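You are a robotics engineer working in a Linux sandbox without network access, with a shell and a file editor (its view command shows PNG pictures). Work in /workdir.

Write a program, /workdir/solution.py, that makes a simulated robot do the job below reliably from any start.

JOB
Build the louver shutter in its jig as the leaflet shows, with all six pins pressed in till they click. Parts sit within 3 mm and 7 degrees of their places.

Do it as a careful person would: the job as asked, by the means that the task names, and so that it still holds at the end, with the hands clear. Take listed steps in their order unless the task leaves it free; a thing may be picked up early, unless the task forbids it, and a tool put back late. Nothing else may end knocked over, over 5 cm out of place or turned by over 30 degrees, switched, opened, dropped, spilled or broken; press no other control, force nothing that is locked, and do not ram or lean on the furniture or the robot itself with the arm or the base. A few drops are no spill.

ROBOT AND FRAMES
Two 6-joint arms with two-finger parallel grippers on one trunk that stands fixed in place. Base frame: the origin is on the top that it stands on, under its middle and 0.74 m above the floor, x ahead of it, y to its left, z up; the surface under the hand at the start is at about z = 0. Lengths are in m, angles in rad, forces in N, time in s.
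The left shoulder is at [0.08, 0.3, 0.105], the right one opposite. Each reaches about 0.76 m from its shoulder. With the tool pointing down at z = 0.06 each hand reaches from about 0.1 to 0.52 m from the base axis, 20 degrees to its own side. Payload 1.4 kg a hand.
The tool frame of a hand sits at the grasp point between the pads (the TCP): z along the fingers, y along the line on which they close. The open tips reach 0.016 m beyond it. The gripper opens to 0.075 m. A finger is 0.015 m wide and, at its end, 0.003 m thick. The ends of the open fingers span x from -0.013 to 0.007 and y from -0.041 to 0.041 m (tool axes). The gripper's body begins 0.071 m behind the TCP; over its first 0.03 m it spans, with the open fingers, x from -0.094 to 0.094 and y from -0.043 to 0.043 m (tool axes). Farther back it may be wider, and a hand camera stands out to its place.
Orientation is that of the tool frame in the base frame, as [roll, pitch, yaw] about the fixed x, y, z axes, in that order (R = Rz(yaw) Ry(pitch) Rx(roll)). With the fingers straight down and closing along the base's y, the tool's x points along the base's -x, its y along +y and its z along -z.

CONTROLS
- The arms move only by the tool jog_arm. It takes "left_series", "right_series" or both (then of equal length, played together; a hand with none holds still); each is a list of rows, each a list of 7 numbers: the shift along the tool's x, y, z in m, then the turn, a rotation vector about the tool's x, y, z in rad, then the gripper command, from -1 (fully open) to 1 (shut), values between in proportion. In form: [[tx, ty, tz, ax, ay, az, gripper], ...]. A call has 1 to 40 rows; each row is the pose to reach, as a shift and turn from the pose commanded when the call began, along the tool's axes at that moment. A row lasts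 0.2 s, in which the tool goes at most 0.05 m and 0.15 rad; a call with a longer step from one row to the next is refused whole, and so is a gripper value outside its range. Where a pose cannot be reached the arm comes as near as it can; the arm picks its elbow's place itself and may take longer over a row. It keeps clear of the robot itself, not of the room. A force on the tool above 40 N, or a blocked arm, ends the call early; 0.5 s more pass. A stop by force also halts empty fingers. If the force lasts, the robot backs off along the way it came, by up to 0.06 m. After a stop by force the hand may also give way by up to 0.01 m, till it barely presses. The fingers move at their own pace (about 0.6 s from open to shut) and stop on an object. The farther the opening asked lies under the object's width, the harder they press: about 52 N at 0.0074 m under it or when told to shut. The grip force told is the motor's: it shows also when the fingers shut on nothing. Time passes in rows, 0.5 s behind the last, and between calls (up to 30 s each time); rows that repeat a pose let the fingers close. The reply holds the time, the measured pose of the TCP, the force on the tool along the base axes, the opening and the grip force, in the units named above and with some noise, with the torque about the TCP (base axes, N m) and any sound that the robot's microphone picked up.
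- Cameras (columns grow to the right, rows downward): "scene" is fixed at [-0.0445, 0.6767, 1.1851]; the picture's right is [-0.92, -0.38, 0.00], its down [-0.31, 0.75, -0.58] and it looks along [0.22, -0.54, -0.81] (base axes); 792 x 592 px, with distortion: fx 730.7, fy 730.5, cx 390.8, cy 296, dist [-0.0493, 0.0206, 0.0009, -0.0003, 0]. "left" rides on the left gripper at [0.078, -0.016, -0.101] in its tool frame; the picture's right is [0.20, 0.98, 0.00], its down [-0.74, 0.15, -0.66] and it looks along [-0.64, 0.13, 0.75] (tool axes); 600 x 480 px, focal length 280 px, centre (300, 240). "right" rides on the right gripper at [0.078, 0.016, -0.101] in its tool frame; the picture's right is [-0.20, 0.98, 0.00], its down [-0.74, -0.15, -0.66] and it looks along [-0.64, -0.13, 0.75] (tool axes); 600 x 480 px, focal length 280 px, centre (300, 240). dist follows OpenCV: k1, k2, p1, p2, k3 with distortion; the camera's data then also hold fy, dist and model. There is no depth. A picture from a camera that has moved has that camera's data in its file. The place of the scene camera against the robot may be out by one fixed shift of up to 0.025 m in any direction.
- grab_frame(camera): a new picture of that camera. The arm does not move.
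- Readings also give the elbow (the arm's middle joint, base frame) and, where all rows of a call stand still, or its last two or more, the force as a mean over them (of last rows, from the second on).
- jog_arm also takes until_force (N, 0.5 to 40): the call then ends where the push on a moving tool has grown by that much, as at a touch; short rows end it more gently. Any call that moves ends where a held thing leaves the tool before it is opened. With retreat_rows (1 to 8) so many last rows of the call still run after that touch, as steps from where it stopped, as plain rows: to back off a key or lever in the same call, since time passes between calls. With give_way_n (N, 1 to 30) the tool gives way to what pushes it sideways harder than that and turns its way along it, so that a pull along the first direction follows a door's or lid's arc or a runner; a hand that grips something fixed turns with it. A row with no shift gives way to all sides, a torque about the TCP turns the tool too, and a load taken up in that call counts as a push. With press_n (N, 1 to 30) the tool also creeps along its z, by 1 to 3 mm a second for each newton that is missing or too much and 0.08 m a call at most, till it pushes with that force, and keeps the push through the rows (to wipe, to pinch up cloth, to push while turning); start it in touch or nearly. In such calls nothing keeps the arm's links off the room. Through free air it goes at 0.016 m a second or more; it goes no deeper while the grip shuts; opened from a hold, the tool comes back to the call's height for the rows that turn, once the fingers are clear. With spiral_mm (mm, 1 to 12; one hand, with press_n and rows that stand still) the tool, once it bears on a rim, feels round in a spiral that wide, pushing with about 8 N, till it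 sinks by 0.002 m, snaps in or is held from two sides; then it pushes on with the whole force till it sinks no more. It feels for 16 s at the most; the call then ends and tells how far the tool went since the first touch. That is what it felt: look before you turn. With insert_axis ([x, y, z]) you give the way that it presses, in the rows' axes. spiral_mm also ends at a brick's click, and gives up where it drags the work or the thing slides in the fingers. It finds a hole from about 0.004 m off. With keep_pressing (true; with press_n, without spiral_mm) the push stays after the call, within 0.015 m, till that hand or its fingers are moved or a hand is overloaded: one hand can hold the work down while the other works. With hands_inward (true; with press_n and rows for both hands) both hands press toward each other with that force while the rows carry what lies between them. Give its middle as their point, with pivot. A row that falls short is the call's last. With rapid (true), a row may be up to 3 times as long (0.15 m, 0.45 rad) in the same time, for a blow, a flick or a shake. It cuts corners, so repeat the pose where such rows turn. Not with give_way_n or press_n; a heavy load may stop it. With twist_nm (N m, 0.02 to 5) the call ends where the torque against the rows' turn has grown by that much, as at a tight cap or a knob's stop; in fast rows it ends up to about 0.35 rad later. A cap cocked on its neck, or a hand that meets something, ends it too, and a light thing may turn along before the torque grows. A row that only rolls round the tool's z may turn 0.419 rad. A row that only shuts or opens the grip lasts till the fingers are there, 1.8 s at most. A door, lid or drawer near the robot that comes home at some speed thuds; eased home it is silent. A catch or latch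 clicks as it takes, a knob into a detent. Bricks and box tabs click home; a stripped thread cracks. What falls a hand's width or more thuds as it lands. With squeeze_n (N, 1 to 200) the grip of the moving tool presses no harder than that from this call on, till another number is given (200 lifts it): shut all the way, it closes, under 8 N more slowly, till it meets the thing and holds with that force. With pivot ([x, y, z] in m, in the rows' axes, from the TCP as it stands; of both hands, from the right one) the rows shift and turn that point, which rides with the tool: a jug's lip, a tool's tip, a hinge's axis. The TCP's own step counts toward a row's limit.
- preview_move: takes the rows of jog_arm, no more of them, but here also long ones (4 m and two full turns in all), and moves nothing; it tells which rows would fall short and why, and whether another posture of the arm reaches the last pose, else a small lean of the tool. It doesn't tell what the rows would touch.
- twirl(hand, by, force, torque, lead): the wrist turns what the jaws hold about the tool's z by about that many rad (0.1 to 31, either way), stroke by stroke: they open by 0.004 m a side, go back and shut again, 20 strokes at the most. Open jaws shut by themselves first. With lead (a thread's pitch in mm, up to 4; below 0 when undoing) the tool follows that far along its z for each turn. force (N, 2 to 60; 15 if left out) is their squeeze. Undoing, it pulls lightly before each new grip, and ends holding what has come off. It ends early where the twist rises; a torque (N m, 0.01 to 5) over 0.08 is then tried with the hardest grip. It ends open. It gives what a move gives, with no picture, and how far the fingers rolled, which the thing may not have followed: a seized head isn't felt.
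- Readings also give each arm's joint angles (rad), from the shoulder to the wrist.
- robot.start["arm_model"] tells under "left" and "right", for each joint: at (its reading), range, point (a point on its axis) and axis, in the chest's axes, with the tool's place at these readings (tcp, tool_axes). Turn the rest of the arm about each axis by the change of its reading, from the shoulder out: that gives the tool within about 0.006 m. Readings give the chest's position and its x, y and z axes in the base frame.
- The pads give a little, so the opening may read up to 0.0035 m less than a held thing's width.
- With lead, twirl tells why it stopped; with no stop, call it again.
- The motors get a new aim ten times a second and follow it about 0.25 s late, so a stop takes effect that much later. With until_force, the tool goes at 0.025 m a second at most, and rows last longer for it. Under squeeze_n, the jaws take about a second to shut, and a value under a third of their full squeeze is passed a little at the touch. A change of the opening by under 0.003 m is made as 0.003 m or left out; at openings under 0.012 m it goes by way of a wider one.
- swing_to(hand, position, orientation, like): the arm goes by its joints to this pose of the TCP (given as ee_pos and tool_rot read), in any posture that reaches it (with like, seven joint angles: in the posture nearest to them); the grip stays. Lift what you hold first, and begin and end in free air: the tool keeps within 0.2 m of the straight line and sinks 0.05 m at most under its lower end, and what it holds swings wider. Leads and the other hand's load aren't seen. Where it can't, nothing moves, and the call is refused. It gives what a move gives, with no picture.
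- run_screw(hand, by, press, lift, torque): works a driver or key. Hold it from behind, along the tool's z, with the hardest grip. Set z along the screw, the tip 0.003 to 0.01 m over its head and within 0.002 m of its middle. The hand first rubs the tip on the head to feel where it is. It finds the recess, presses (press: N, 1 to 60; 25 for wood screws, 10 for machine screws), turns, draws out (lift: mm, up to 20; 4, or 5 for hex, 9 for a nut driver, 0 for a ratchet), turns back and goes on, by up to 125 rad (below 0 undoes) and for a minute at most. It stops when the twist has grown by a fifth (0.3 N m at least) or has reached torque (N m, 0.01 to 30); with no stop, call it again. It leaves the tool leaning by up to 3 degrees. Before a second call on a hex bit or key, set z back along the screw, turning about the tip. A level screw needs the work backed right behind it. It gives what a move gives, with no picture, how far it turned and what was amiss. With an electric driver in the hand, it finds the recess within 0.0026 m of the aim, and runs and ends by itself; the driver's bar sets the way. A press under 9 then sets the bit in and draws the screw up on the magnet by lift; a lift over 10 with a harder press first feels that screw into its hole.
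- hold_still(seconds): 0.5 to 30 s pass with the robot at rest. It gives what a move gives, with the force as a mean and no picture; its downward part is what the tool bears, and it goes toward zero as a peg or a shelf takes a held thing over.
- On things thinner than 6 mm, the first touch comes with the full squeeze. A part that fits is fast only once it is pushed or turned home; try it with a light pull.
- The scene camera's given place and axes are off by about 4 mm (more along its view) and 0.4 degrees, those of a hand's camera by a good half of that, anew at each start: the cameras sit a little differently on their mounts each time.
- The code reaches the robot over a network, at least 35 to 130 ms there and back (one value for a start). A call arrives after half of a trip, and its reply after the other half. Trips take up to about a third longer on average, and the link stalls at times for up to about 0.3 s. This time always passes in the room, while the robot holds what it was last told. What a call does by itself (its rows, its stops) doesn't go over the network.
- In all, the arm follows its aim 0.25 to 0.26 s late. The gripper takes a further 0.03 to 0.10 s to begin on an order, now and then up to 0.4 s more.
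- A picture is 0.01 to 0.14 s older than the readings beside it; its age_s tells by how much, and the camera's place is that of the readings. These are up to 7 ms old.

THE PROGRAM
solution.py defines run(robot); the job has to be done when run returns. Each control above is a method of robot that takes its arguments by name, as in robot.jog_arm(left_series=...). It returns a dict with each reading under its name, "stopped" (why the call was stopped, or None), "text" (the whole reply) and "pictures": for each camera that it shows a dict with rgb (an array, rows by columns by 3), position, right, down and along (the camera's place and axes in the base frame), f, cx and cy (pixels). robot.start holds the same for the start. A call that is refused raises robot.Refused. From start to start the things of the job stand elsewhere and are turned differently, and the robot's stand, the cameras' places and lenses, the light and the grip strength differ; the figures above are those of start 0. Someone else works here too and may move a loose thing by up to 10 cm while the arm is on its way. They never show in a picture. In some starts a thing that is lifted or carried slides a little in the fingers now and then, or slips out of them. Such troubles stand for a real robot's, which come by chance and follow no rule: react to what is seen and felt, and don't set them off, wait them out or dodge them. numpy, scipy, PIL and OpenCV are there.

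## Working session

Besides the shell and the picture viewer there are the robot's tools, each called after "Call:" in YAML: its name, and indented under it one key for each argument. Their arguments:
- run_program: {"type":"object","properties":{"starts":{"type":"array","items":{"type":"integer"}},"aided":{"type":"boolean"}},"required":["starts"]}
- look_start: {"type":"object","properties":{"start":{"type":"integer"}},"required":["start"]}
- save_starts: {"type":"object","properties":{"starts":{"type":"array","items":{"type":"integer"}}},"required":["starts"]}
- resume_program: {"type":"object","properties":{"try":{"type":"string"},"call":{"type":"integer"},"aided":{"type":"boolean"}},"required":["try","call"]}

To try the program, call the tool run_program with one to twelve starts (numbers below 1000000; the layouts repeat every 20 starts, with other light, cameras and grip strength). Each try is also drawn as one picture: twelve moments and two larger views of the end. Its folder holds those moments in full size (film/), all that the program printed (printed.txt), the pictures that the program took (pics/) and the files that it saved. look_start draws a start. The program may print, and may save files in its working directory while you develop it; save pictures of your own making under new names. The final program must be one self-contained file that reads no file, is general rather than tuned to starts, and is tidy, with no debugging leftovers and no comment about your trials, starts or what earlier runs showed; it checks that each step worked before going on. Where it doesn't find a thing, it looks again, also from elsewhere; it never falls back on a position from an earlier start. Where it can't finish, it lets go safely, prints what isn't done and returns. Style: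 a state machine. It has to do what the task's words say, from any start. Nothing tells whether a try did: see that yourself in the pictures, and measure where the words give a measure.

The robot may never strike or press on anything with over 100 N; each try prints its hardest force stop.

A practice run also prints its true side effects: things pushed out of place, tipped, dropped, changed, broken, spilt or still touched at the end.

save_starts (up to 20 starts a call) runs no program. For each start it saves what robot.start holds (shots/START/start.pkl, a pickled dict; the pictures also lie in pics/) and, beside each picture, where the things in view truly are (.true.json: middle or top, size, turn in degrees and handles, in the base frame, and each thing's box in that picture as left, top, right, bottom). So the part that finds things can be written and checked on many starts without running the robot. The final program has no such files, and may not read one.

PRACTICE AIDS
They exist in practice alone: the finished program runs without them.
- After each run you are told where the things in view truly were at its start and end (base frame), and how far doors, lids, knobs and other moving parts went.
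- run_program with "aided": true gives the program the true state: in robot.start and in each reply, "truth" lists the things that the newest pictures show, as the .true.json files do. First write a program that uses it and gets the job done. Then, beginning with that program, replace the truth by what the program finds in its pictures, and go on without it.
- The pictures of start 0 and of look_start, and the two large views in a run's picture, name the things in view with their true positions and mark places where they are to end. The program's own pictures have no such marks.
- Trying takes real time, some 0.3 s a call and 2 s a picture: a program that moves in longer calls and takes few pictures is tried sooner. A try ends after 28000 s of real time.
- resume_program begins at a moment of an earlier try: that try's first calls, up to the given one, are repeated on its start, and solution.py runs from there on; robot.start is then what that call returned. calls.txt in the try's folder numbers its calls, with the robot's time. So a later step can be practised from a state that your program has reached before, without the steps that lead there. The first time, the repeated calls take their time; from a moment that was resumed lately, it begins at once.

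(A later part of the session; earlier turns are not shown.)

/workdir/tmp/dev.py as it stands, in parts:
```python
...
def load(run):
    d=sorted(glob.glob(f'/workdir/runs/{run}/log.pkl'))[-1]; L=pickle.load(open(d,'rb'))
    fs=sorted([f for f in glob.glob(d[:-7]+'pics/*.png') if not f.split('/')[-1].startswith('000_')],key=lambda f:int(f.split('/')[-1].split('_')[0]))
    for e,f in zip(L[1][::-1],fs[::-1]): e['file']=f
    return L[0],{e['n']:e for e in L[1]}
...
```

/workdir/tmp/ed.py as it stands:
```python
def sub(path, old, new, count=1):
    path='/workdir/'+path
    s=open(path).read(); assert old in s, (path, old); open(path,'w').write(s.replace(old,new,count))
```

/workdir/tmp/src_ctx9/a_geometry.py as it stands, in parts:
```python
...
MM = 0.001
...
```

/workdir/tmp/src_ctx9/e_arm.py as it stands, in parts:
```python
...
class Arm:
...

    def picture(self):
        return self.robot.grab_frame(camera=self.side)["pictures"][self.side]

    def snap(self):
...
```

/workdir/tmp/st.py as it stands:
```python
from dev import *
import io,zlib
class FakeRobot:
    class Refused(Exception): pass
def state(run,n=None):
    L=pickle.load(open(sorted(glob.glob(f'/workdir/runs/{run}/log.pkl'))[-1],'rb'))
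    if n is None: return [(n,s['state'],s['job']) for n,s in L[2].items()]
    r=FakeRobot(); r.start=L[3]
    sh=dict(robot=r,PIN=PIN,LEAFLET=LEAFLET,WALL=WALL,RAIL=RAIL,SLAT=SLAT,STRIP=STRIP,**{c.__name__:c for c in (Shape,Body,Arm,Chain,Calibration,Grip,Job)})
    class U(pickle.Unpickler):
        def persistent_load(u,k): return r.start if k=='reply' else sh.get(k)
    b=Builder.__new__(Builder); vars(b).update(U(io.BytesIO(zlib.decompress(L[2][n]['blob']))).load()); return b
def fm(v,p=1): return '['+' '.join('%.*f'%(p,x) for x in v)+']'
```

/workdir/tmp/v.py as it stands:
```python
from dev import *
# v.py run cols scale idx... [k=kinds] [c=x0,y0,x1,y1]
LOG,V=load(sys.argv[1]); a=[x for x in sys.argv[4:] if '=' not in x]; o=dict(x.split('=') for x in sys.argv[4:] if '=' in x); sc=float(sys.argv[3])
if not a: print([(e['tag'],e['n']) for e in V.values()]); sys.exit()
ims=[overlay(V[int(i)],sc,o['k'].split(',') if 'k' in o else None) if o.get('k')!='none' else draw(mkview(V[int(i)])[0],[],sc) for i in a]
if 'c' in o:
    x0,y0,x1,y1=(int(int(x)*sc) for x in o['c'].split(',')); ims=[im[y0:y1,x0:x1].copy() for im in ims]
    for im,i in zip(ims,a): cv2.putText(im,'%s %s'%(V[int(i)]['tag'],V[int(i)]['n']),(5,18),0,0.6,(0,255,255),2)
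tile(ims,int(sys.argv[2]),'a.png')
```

View /workdir/tmp/a.png

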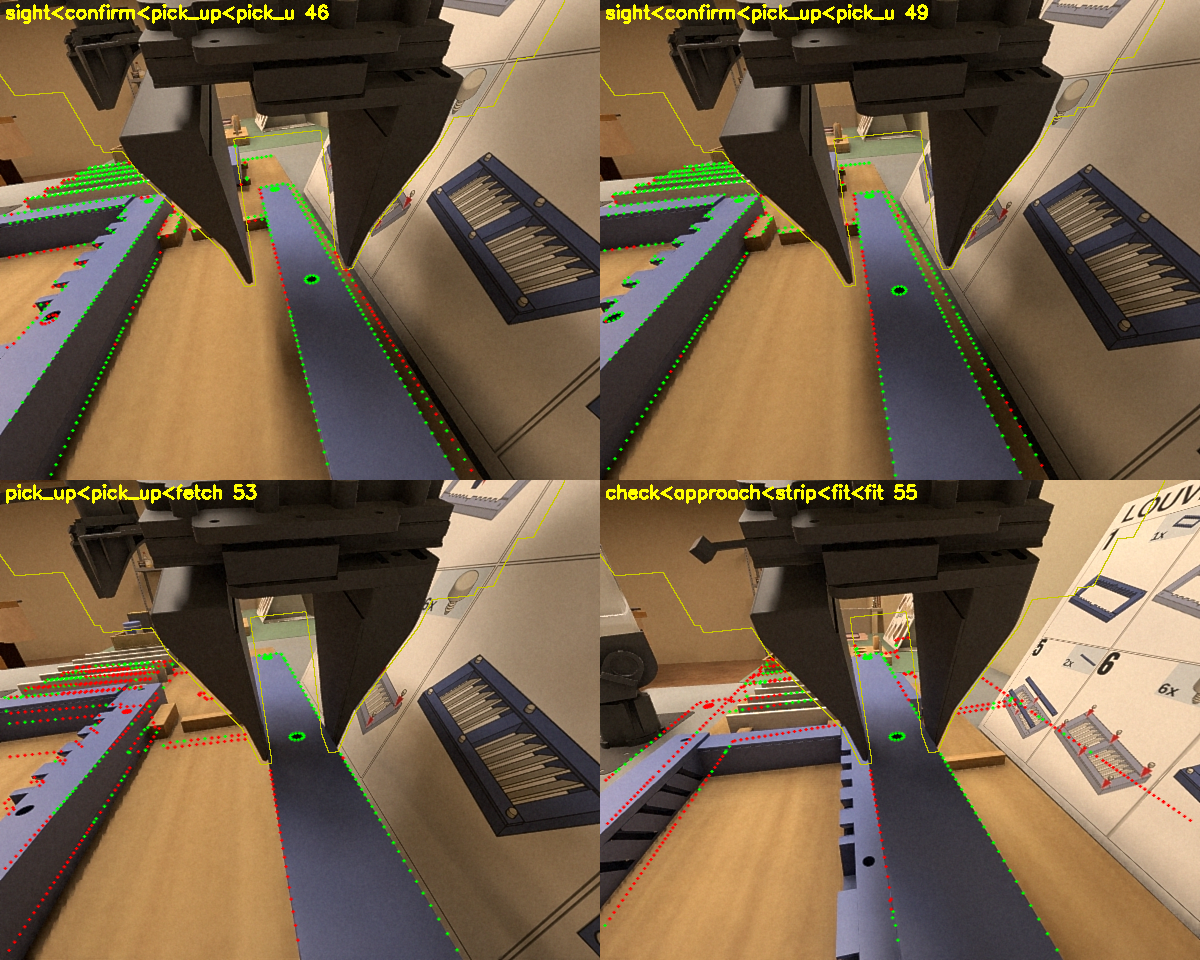

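```bash
cd /workdir/tmp; export OMP_NUM_THREADS=1; cat > r4.py <<'E'
from st import *
run=sys.argv[1]; a,b=map(int,sys.argv[2:4]); side=sys.argv[4] if len(sys.argv)>4 else 'right'
log,V=load(run)
for c in log:
    if c[0]=='call' and a<=c[1]<=b:
        r=c[4]; print(c[1],c[2],len(c[3].get(side+'_series',[])),'t',r['t'],fm(np.array(r[side+'_ee_pos'])/MM),fm(r[side+'_joint angles'],3),'F',fm(r[side+'_wrist_force']),fm(r[side+'_wrist_torque'],2),r[side+'_opening'])
for n in V:
    if a<=n<=b:
        import json
        j=json.load(open(V[n]['file'][:-3]+'json')); print(n,V[n]['file'].split('/')[-1],{k:j[k] for k in j if k in('position','age_s')},fm(V[n]['tool'][:3,3]/MM))
E
python3 r4.py 025_start27 44 62
```

```text
45 jog_arm 14 t 82.7 [493.4 -2.5 80.3] [0.552 0.915 0.000 0.686 1.232 1.208 -0.939] F [-2.9 -1.2 -2.5] [-0.05 0.01 -0.03] 0.0461
47 jog_arm 14 t 86.4 [495.9 2.8 74.0] [0.559 0.874 0.000 0.792 1.129 1.210 -0.946] F [-6.5 -3.6 -1.5] [0.03 -0.01 0.00] 0.0461
48 jog_arm 12 t 89.4 [494.8 3.5 72.6] [0.562 0.878 0.000 0.792 1.129 1.210 -0.941] F [2.2 0.9 2.2] [-0.01 -0.03 0.01] 0.0461
50 jog_arm 17 t 93.7 [493.1 -0.9 54.4] [0.552 0.887 0.000 0.843 1.101 1.196 -0.946] F [-0.6 -0.2 -0.7] [-0.01 0.04 -0.03] 0.0461
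51 jog_arm 3 t 95.1 [493.1 -0.6 54.3] [0.553 0.883 0.000 0.850 1.094 1.197 -0.946] F [5.4 3.0 1.2] [-0.05 0.03 0.01] 0.031
52 jog_arm 7 t 97.1 [512.8 9.7 103.5] [0.550 0.979 0.000 0.492 1.269 1.196 -0.948] F [-5.9 -1.8 -3.4] [0.18 -0.33 0.00] 0.031
54 jog_arm 13 t 100.7 [362.1 0.9 100.5] [0.726 0.372 0.000 1.496 0.904 1.239 -0.782] F [4.1 2.6 -0.1] [-0.01 0.01 0.05] 0.031
56 jog_arm 1 t 101.7 [361.9 1.0 99.5] [0.726 0.372 0.000 1.499 0.902 1.239 -0.782] F [2.1 2.3 0.1] [0.04 0.00 -0.03] 0.031
57 jog_arm 0 t 102.7 [362.0 0.8 99.2] [0.724 0.372 0.000 1.499 0.902 1.239 -0.782] F [-1.4 -0.2 -1.6] [0.00 -0.03 0.02] 0.031
58 jog_arm 2 t 103.7 [362.0 0.9 99.3] [0.724 0.372 0.000 1.499 0.902 1.239 -0.782] F [-0.5 -2.2 -2.2] [0.03 -0.05 -0.03] 0.031
59 jog_arm 3 t 104.9 [361.1 1.4 99.4] [0.728 0.372 0.000 1.499 0.902 1.239 -0.780] F [3.1 1.7 -0.3] [0.01 0.02 0.04] 0.031
61 jog_arm 16 t 109.0 [362.1 1.0 78.5] [0.728 0.379 0.000 1.574 0.819 1.248 -0.773] F [1.7 1.7 0.5] [-0.01 0.03 0.02] 0.031
62 jog_arm 12 t 112.0 [362.9 2.0 78.8] [0.726 0.379 0.000 1.574 0.812 1.243 -0.773] F [-0.5 -1.2 -1.8] [0.04 -0.06 0.03] 0.031
44 054_right.png {'position': [0.1665, -0.1005, 0.1612], 'age_s': 0.115} [-83.2 -2.8 88.5]
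46 057_right.png {'position': [0.4708, -0.1177, 0.1328], 'age_s': 0.129} [204.5 -8.9 60.7]
49 061_right.png {'position': [0.4724, -0.112, 0.123], 'age_s': 0.115} [211.3 -3.5 58.0]
53 066_right.png {'position': [0.4886, -0.1078, 0.1479], 'age_s': 0.13} [226.6 1.3 85.3]
55 069_right.png {'position': [0.3428, -0.115, 0.1511], 'age_s': 0.131} [83.7 -7.8 87.4]
60 074_right.png {'position': [0.342, -0.1149, 0.1504], 'age_s': 0.117} [83.5 -7.8 86.3]
```

```bash
cd /workdir/tmp; export OMP_NUM_THREADS=1; rm -f a.png; python3 v.py 025_start27 2 1 55 60; ls ../runs/025_start27/pics | sed -n 15,30p; grep -n "^5[0-9] \|^60 " ../runs/025_start27/calls.txt | cut -c1-150
```

```text
009_left.json
009_left.png
012_left.json
012_left.png
014_left.json
014_left.png
017_left.json
017_left.png
020_right.json
020_right.png
023_right.json
023_right.png
025_right.json
025_right.png
028_right.json
028_right.png
50:50 93.7 s jog_arm
51:51 95.1 s jog_arm
52:52 97.1 s jog_arm
53:53 97.1 s grab_frame
54:54 100.7 s jog_arm
55:55 100.8 s grab_frame
56:56 101.7 s jog_arm
57:57 102.7 s jog_arm
58:58 103.7 s jog_arm
59:59 104.9 s jog_arm
60:60 104.9 s grab_frame
```

View /workdir/tmp/a.png

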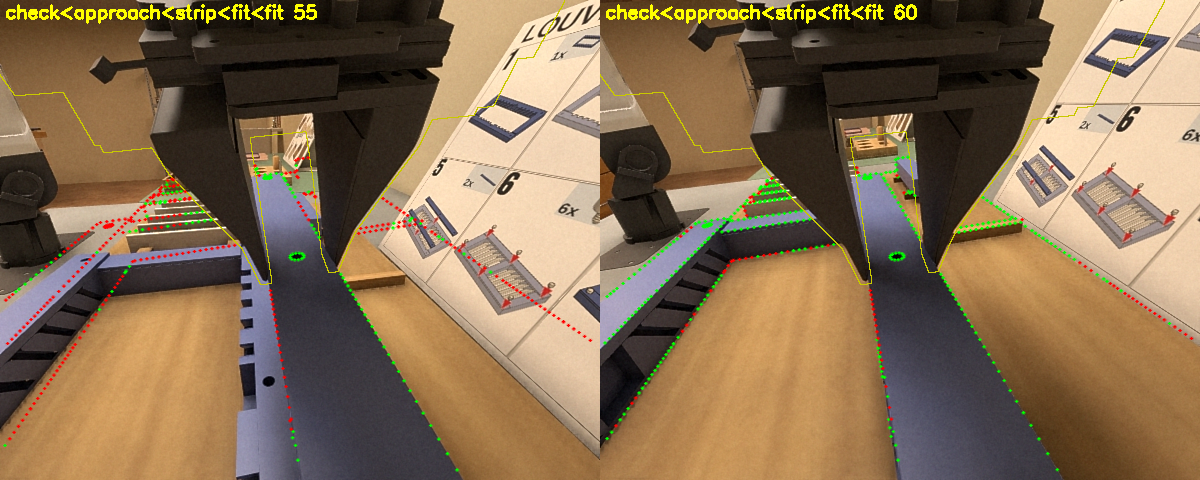

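```bash
cd /workdir/tmp; export OMP_NUM_THREADS=1; cat > r5.py <<'E'
from st import *
import re,json
rows=[]
for run in sorted(glob.glob('/workdir/runs/02[2-5]_*')):
    run=run.split('/')[-1]
    try: log,V=load(run)
    except Exception as e: continue
    res={}
    for l in open(f'/workdir/runs/{run}/log.txt'):
        m=re.match(r'(\d+) +(\w) (\S+) orient (\w+) (\d+) (\S+) \[(.*?)\]',l)
        if m and int(m[1]) not in res and int(m[1])>28: res[int(m[1])]=(m[4]=='ok',np.linalg.norm(list(map(float,m[7].split()[:3]))),m[3])
    A=[]
    for n,(ok,c,tag) in res.items():
        if n in V: A.append((json.load(open(V[n]['file'][:-3]+'json'))['age_s'],ok,c,V[n]['h']=='left'))
    A=np.array(A,float)
    for h in (0,1):
        B=A[A[:,3]==h]
        if len(B)>5:
            med=np.median(B[:,0]); hi=B[:,0]>med
            print(run,'lr'[1-h],len(B),'age %.3f-%.3f'%(B[:,0].min(),B[:,0].max()),'fail lo/hi',int((1-B[~hi,1]).sum()),int((1-B[hi,1]).sum()),'corr lo/hi %.1f %.1f'%(B[~hi,2].mean(),B[hi,2].mean()),'>4mm',int((B[:,2]>4).sum()))
E
python3 r5.py
```

```text
022_start0 r 63 age 0.022-0.055 fail lo/hi 0 1 corr lo/hi 0.8 0.8 >4mm 0
022_start0 l 16 age 0.023-0.051 fail lo/hi 0 0 corr lo/hi 0.8 0.9 >4mm 0
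022_start1 r 100 age 0.021-0.054 fail lo/hi 0 0 corr lo/hi 0.8 0.8 >4mm 0
022_start1 l 32 age 0.022-0.054 fail lo/hi 0 0 corr lo/hi 0.7 0.8 >4mm 0
022_start11 r 16 age 0.018-0.045 fail lo/hi 0 0 corr lo/hi 1.0 0.5 >4mm 0
022_start11 l 28 age 0.016-0.048 fail lo/hi 0 0 corr lo/hi 1.1 0.8 >4mm 0
022_start12 r 11 age 0.075-0.103 fail lo/hi 3 2 corr lo/hi 0.9 1.1 >4mm 0
022_start12 l 62 age 0.069-0.102 fail lo/hi 4 8 corr lo/hi 0.8 0.9 >4mm 0
022_start14 r 15 age 0.072-0.100 fail lo/hi 1 0 corr lo/hi 0.6 1.1 >4mm 0
022_start14 l 33 age 0.070-0.101 fail lo/hi 1 0 corr lo/hi 0.7 0.7 >4mm 0
022_start15 r 24 age 0.017-0.047 fail lo/hi 0 0 corr lo/hi 0.7 0.6 >4mm 0
022_start15 l 34 age 0.013-0.045 fail lo/hi 0 0 corr lo/hi 0.7 0.9 >4mm 0
022_start2 r 63 age 0.017-0.048 fail lo/hi 0 0 corr lo/hi 0.7 0.5 >4mm 0
022_start5 r 85 age 0.013-0.046 fail lo/hi 1 1 corr lo/hi 0.7 0.8 >4mm 0
022_start5 l 26 age 0.014-0.045 fail lo/hi 0 0 corr lo/hi 0.8 0.7 >4mm 0
022_start6 r 76 age 0.095-0.128 fail lo/hi 0 0 corr lo/hi 0.6 0.8 >4mm 0
022_start6 l 23 age 0.098-0.125 fail lo/hi 0 0 corr lo/hi 0.7 0.7 >4mm 0
022_start7 r 79 age 0.017-0.049 fail lo/hi 0 0 corr lo/hi 0.9 1.2 >4mm 1
022_start7 l 20 age 0.019-0.050 fail lo/hi 0 0 corr lo/hi 0.8 0.9 >4mm 0
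022_start8 r 51 age 0.074-0.105 fail lo/hi 0 0 corr lo/hi 0.4 0.6 >4mm 0
022_start8 l 7 age 0.074-0.102 fail lo/hi 0 0 corr lo/hi 0.8 1.0 >4mm 0
022_start9 r 91 age 0.014-0.046 fail lo/hi 1 0 corr lo/hi 0.7 0.7 >4mm 0
022_start9 l 34 age 0.015-0.044 fail lo/hi 0 0 corr lo/hi 0.7 0.9 >4mm 0
023_start20 r 115 age 0.017-0.049 fail lo/hi 1 6 corr lo/hi 0.7 0.6 >4mm 0
023_start20 l 35 age 0.019-0.051 fail lo/hi 1 0 corr lo/hi 0.5 0.6 >4mm 0
023_start21 r 93 age 0.023-0.056 fail lo/hi 1 0 corr lo/hi 0.6 0.6 >4mm 0
023_start21 l 47 age 0.026-0.056 fail lo/hi 0 0 corr lo/hi 0.8 0.8 >4mm 0
023_start23 r 93 age 0.022-0.055 fail lo/hi 0 1 corr lo/hi 0.6 0.6 >4mm 0
023_start23 l 49 age 0.021-0.054 fail lo/hi 0 2 corr lo/hi 0.7 0.5 >4mm 0
023_start24 r 97 age 0.023-0.056 fail lo/hi 2 0 corr lo/hi 0.7 0.7 >4mm 0
023_start24 l 48 age 0.022-0.054 fail lo/hi 1 2 corr lo/hi 0.7 0.6 >4mm 0
023_start25 r 55 age 0.017-0.050 fail lo/hi 1 1 corr lo/hi 0.5 0.4 >4mm 0
023_start25 l 43 age 0.020-0.051 fail lo/hi 6 4 corr lo/hi 0.5 0.7 >4mm 0
023_start26 r 62 age 0.019-0.052 fail lo/hi 0 0 corr lo/hi 0.7 0.8 >4mm 0
023_start26 l 45 age 0.020-0.051 fail lo/hi 9 3 corr lo/hi 0.6 0.8 >4mm 0
023_start27 r 92 age 0.103-0.136 fail lo/hi 5 4 corr lo/hi 0.6 0.8 >4mm 0
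023_start27 l 40 age 0.098-0.131 fail lo/hi 1 0 corr lo/hi 0.6 0.5 >4mm 0
023_start28 r 100 age 0.023-0.056 fail lo/hi 2 1 corr lo/hi 0.7 0.7 >4mm 0
023_start28 l 39 age 0.024-0.057 fail lo/hi 2 1 corr lo/hi 0.5 0.8 >4mm 0
023_start30 r 88 age 0.063-0.097 fail lo/hi 0 0 corr lo/hi 0.7 0.7 >4mm 0
023_start30 l 55 age 0.064-0.097 fail lo/hi 1 3 corr lo/hi 0.7 0.7 >4mm 0
023_start33 r 61 age 0.021-0.053 fail lo/hi 1 0 corr lo/hi 0.7 0.6 >4mm 0
023_start33 l 41 age 0.024-0.056 fail lo/hi 8 5 corr lo/hi 0.6 0.6 >4mm 0
023_start34 r 120 age 0.020-0.053 fail lo/hi 2 1 corr lo/hi 0.8 0.8 >4mm 0
023_start34 l 60 age 0.019-0.050 fail lo/hi 1 1 corr lo/hi 0.7 0.7 >4mm 0
023_start38 r 101 age 0.014-0.047 fail lo/hi 1 1 corr lo/hi 0.7 0.7 >4mm 0
023_start38 l 46 age 0.018-0.050 fail lo/hi 1 3 corr lo/hi 0.5 0.7 >4mm 0
025_start21 r 37 age 0.025-0.056 fail lo/hi 0 0 corr lo/hi 0.8 0.9 >4mm 0
025_start21 l 31 age 0.024-0.055 fail lo/hi 0 0 corr lo/hi 0.9 0.6 >4mm 0
025_start24 r 47 age 0.026-0.056 fail lo/hi 0 0 corr lo/hi 0.8 0.9 >4mm 0
025_start24 l 30 age 0.022-0.053 fail lo/hi 0 0 corr lo/hi 0.9 0.5 >4mm 0
025_start27 r 48 age 0.103-0.136 fail lo/hi 0 3 corr lo/hi 1.0 1.0 >4mm 0
025_start27 l 15 age 0.099-0.130 fail lo/hi 0 0 corr lo/hi 1.0 0.6 >4mm 0
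025_start30 r 36 age 0.064-0.096 fail lo/hi 0 0 corr lo/hi 0.9 0.8 >4mm 0
025_start30 l 31 age 0.065-0.096 fail lo/hi 0 0 corr lo/hi 0.7 0.7 >4mm 0
025_start38 r 33 age 0.015-0.047 fail lo/hi 0 0 corr lo/hi 0.9 0.8 >4mm 0
025_start38 l 34 age 0.019-0.051 fail lo/hi 0 1 corr lo/hi 0.8 0.8 >4mm 0
```

```bash
cd /workdir/tmp; export OMP_NUM_THREADS=1; head -30 ../src/a_geometry.py; python3 - <<'E'
from ed import sub
sub('src/e_arm.py','''    def picture(self):
        return self.robot''','''    def picture(self):
        time.sleep(0.15)                                    # a picture is older than the readings beside it
        return self.robot''')
E
```

```text
from contextlib import contextmanager
from copy import copy
from functools import lru_cache
from itertools import product

import cv2
import numpy as np
from scipy.ndimage import gaussian_filter1d, maximum_filter1d
from scipy.spatial.transform import Rotation

MM = 0.001
DEG = np.pi / 180
X, Y, Z = np.eye(3)
DOWN = np.diag([-1.0, 1.0, -1.0])
SIDES = (-1, 1)
RANDOM = np.random.default_rng(0)


# ---------------------------------------------------------------- rigid motions

def turn(vector):
    return cv2.Rodrigues(np.asarray(vector, float))[0]


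def turn_of(matrix):
    return Rotation.from_matrix(matrix).as_rotvec()


def turns(axis, angles):
    cross, angles = np.cross(np.eye(3), axis), np.asarray(angles)[..., None, None]
```

```bash
cd /workdir; export OMP_NUM_THREADS=1; sed -i '1i import time' src/a_geometry.py; cat build.sh; python3 tmp/mkmodes.py; cat dev/modes.py | head -20; ./build.sh; cd tmp; sed -i 's/^import time$/import time/' fake2.py; grep -n "sleep" fake2.py; timeout 500 python3 fake2.py 3 0.0 | tail -5
```

```text
#!/bin/bash
# build.sh [dev files...] : concatenates the modules (and dev files) into solution.py
cd /workdir; cat src/[a-y]_*.py "$@" > solution.py; python -c "import ast;ast.parse(open('solution.py').read())" && wc -l solution.py
MODES = {}
SETS = dict(
    P=(['strip 1', 'strip 2'] + ['pin %d' % k for k in range(1, 7)], {}),
    A=(['middle rail', 'slat 1', 'slat 5', 'strip 1'], {'slat 1': (0.003, 0.004, 0, 0), 'slat 5': (0, -0.005, 0, 2), 'strip 1': (0.008, 0.02, 0, 4)}),
    B=(['middle rail', 'slat 6', 'slat 9', 'slat 10', 'strip 1'], {'slat 6': (0.0, -0.005, 0.0, 0), 'slat 9': (0.0, 0.004, 0.0, -3), 'strip 1': (0.02, -0.03, 0, -3)}),
    D=(None, {'slat 2': (0.0, -0.005, 0.0, 0), 'slat 7': (0.0, 0.004, 0.0, -3), 'strip 2': (-0.01, -0.02, 0, -3), 'pin 2': (0, 0, 0, 0)}),
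    F=(None, {}))
pick_up0 = pick_up
def tweak(b):
    global pick_up
    s = b.robot.start
    mode = MODES.get(str(list(s['left_ee_pos']) + list(s['right_ee_pos']) + [round(s['pictures']['left']['f'], 1)]), 'F')
    names, drops = SETS[mode]; note('MODE', mode)
    for j in b.jobs: j.done = names is not None and j.name not in names
    if mode == 'B': b.scene[5:15] = b.scene[10:15] + b.scene[5:10]
    def pick_up(arm, part, grip):
        pick_up0(arm, part, grip)
        d = drops.pop(b.job.name, None)
        if d:
            arm.creep(about(arm.tool[:3, 3], np.r_[d[:3], 0, 0, d[3] * DEG]) @ arm.tool, step=0.004); arm.let_go(grip.opening); raise Missing(part)
2181 solution.py
pin right head 0.30 -0.0
pin right shank 0.30 -0.0
pin left head 0.47 -0.0
the shutter is built
70.93076395988464
```

```bash
cd /workdir; ./build.sh dev/rec.py
```

```text
2282 solution.py
```

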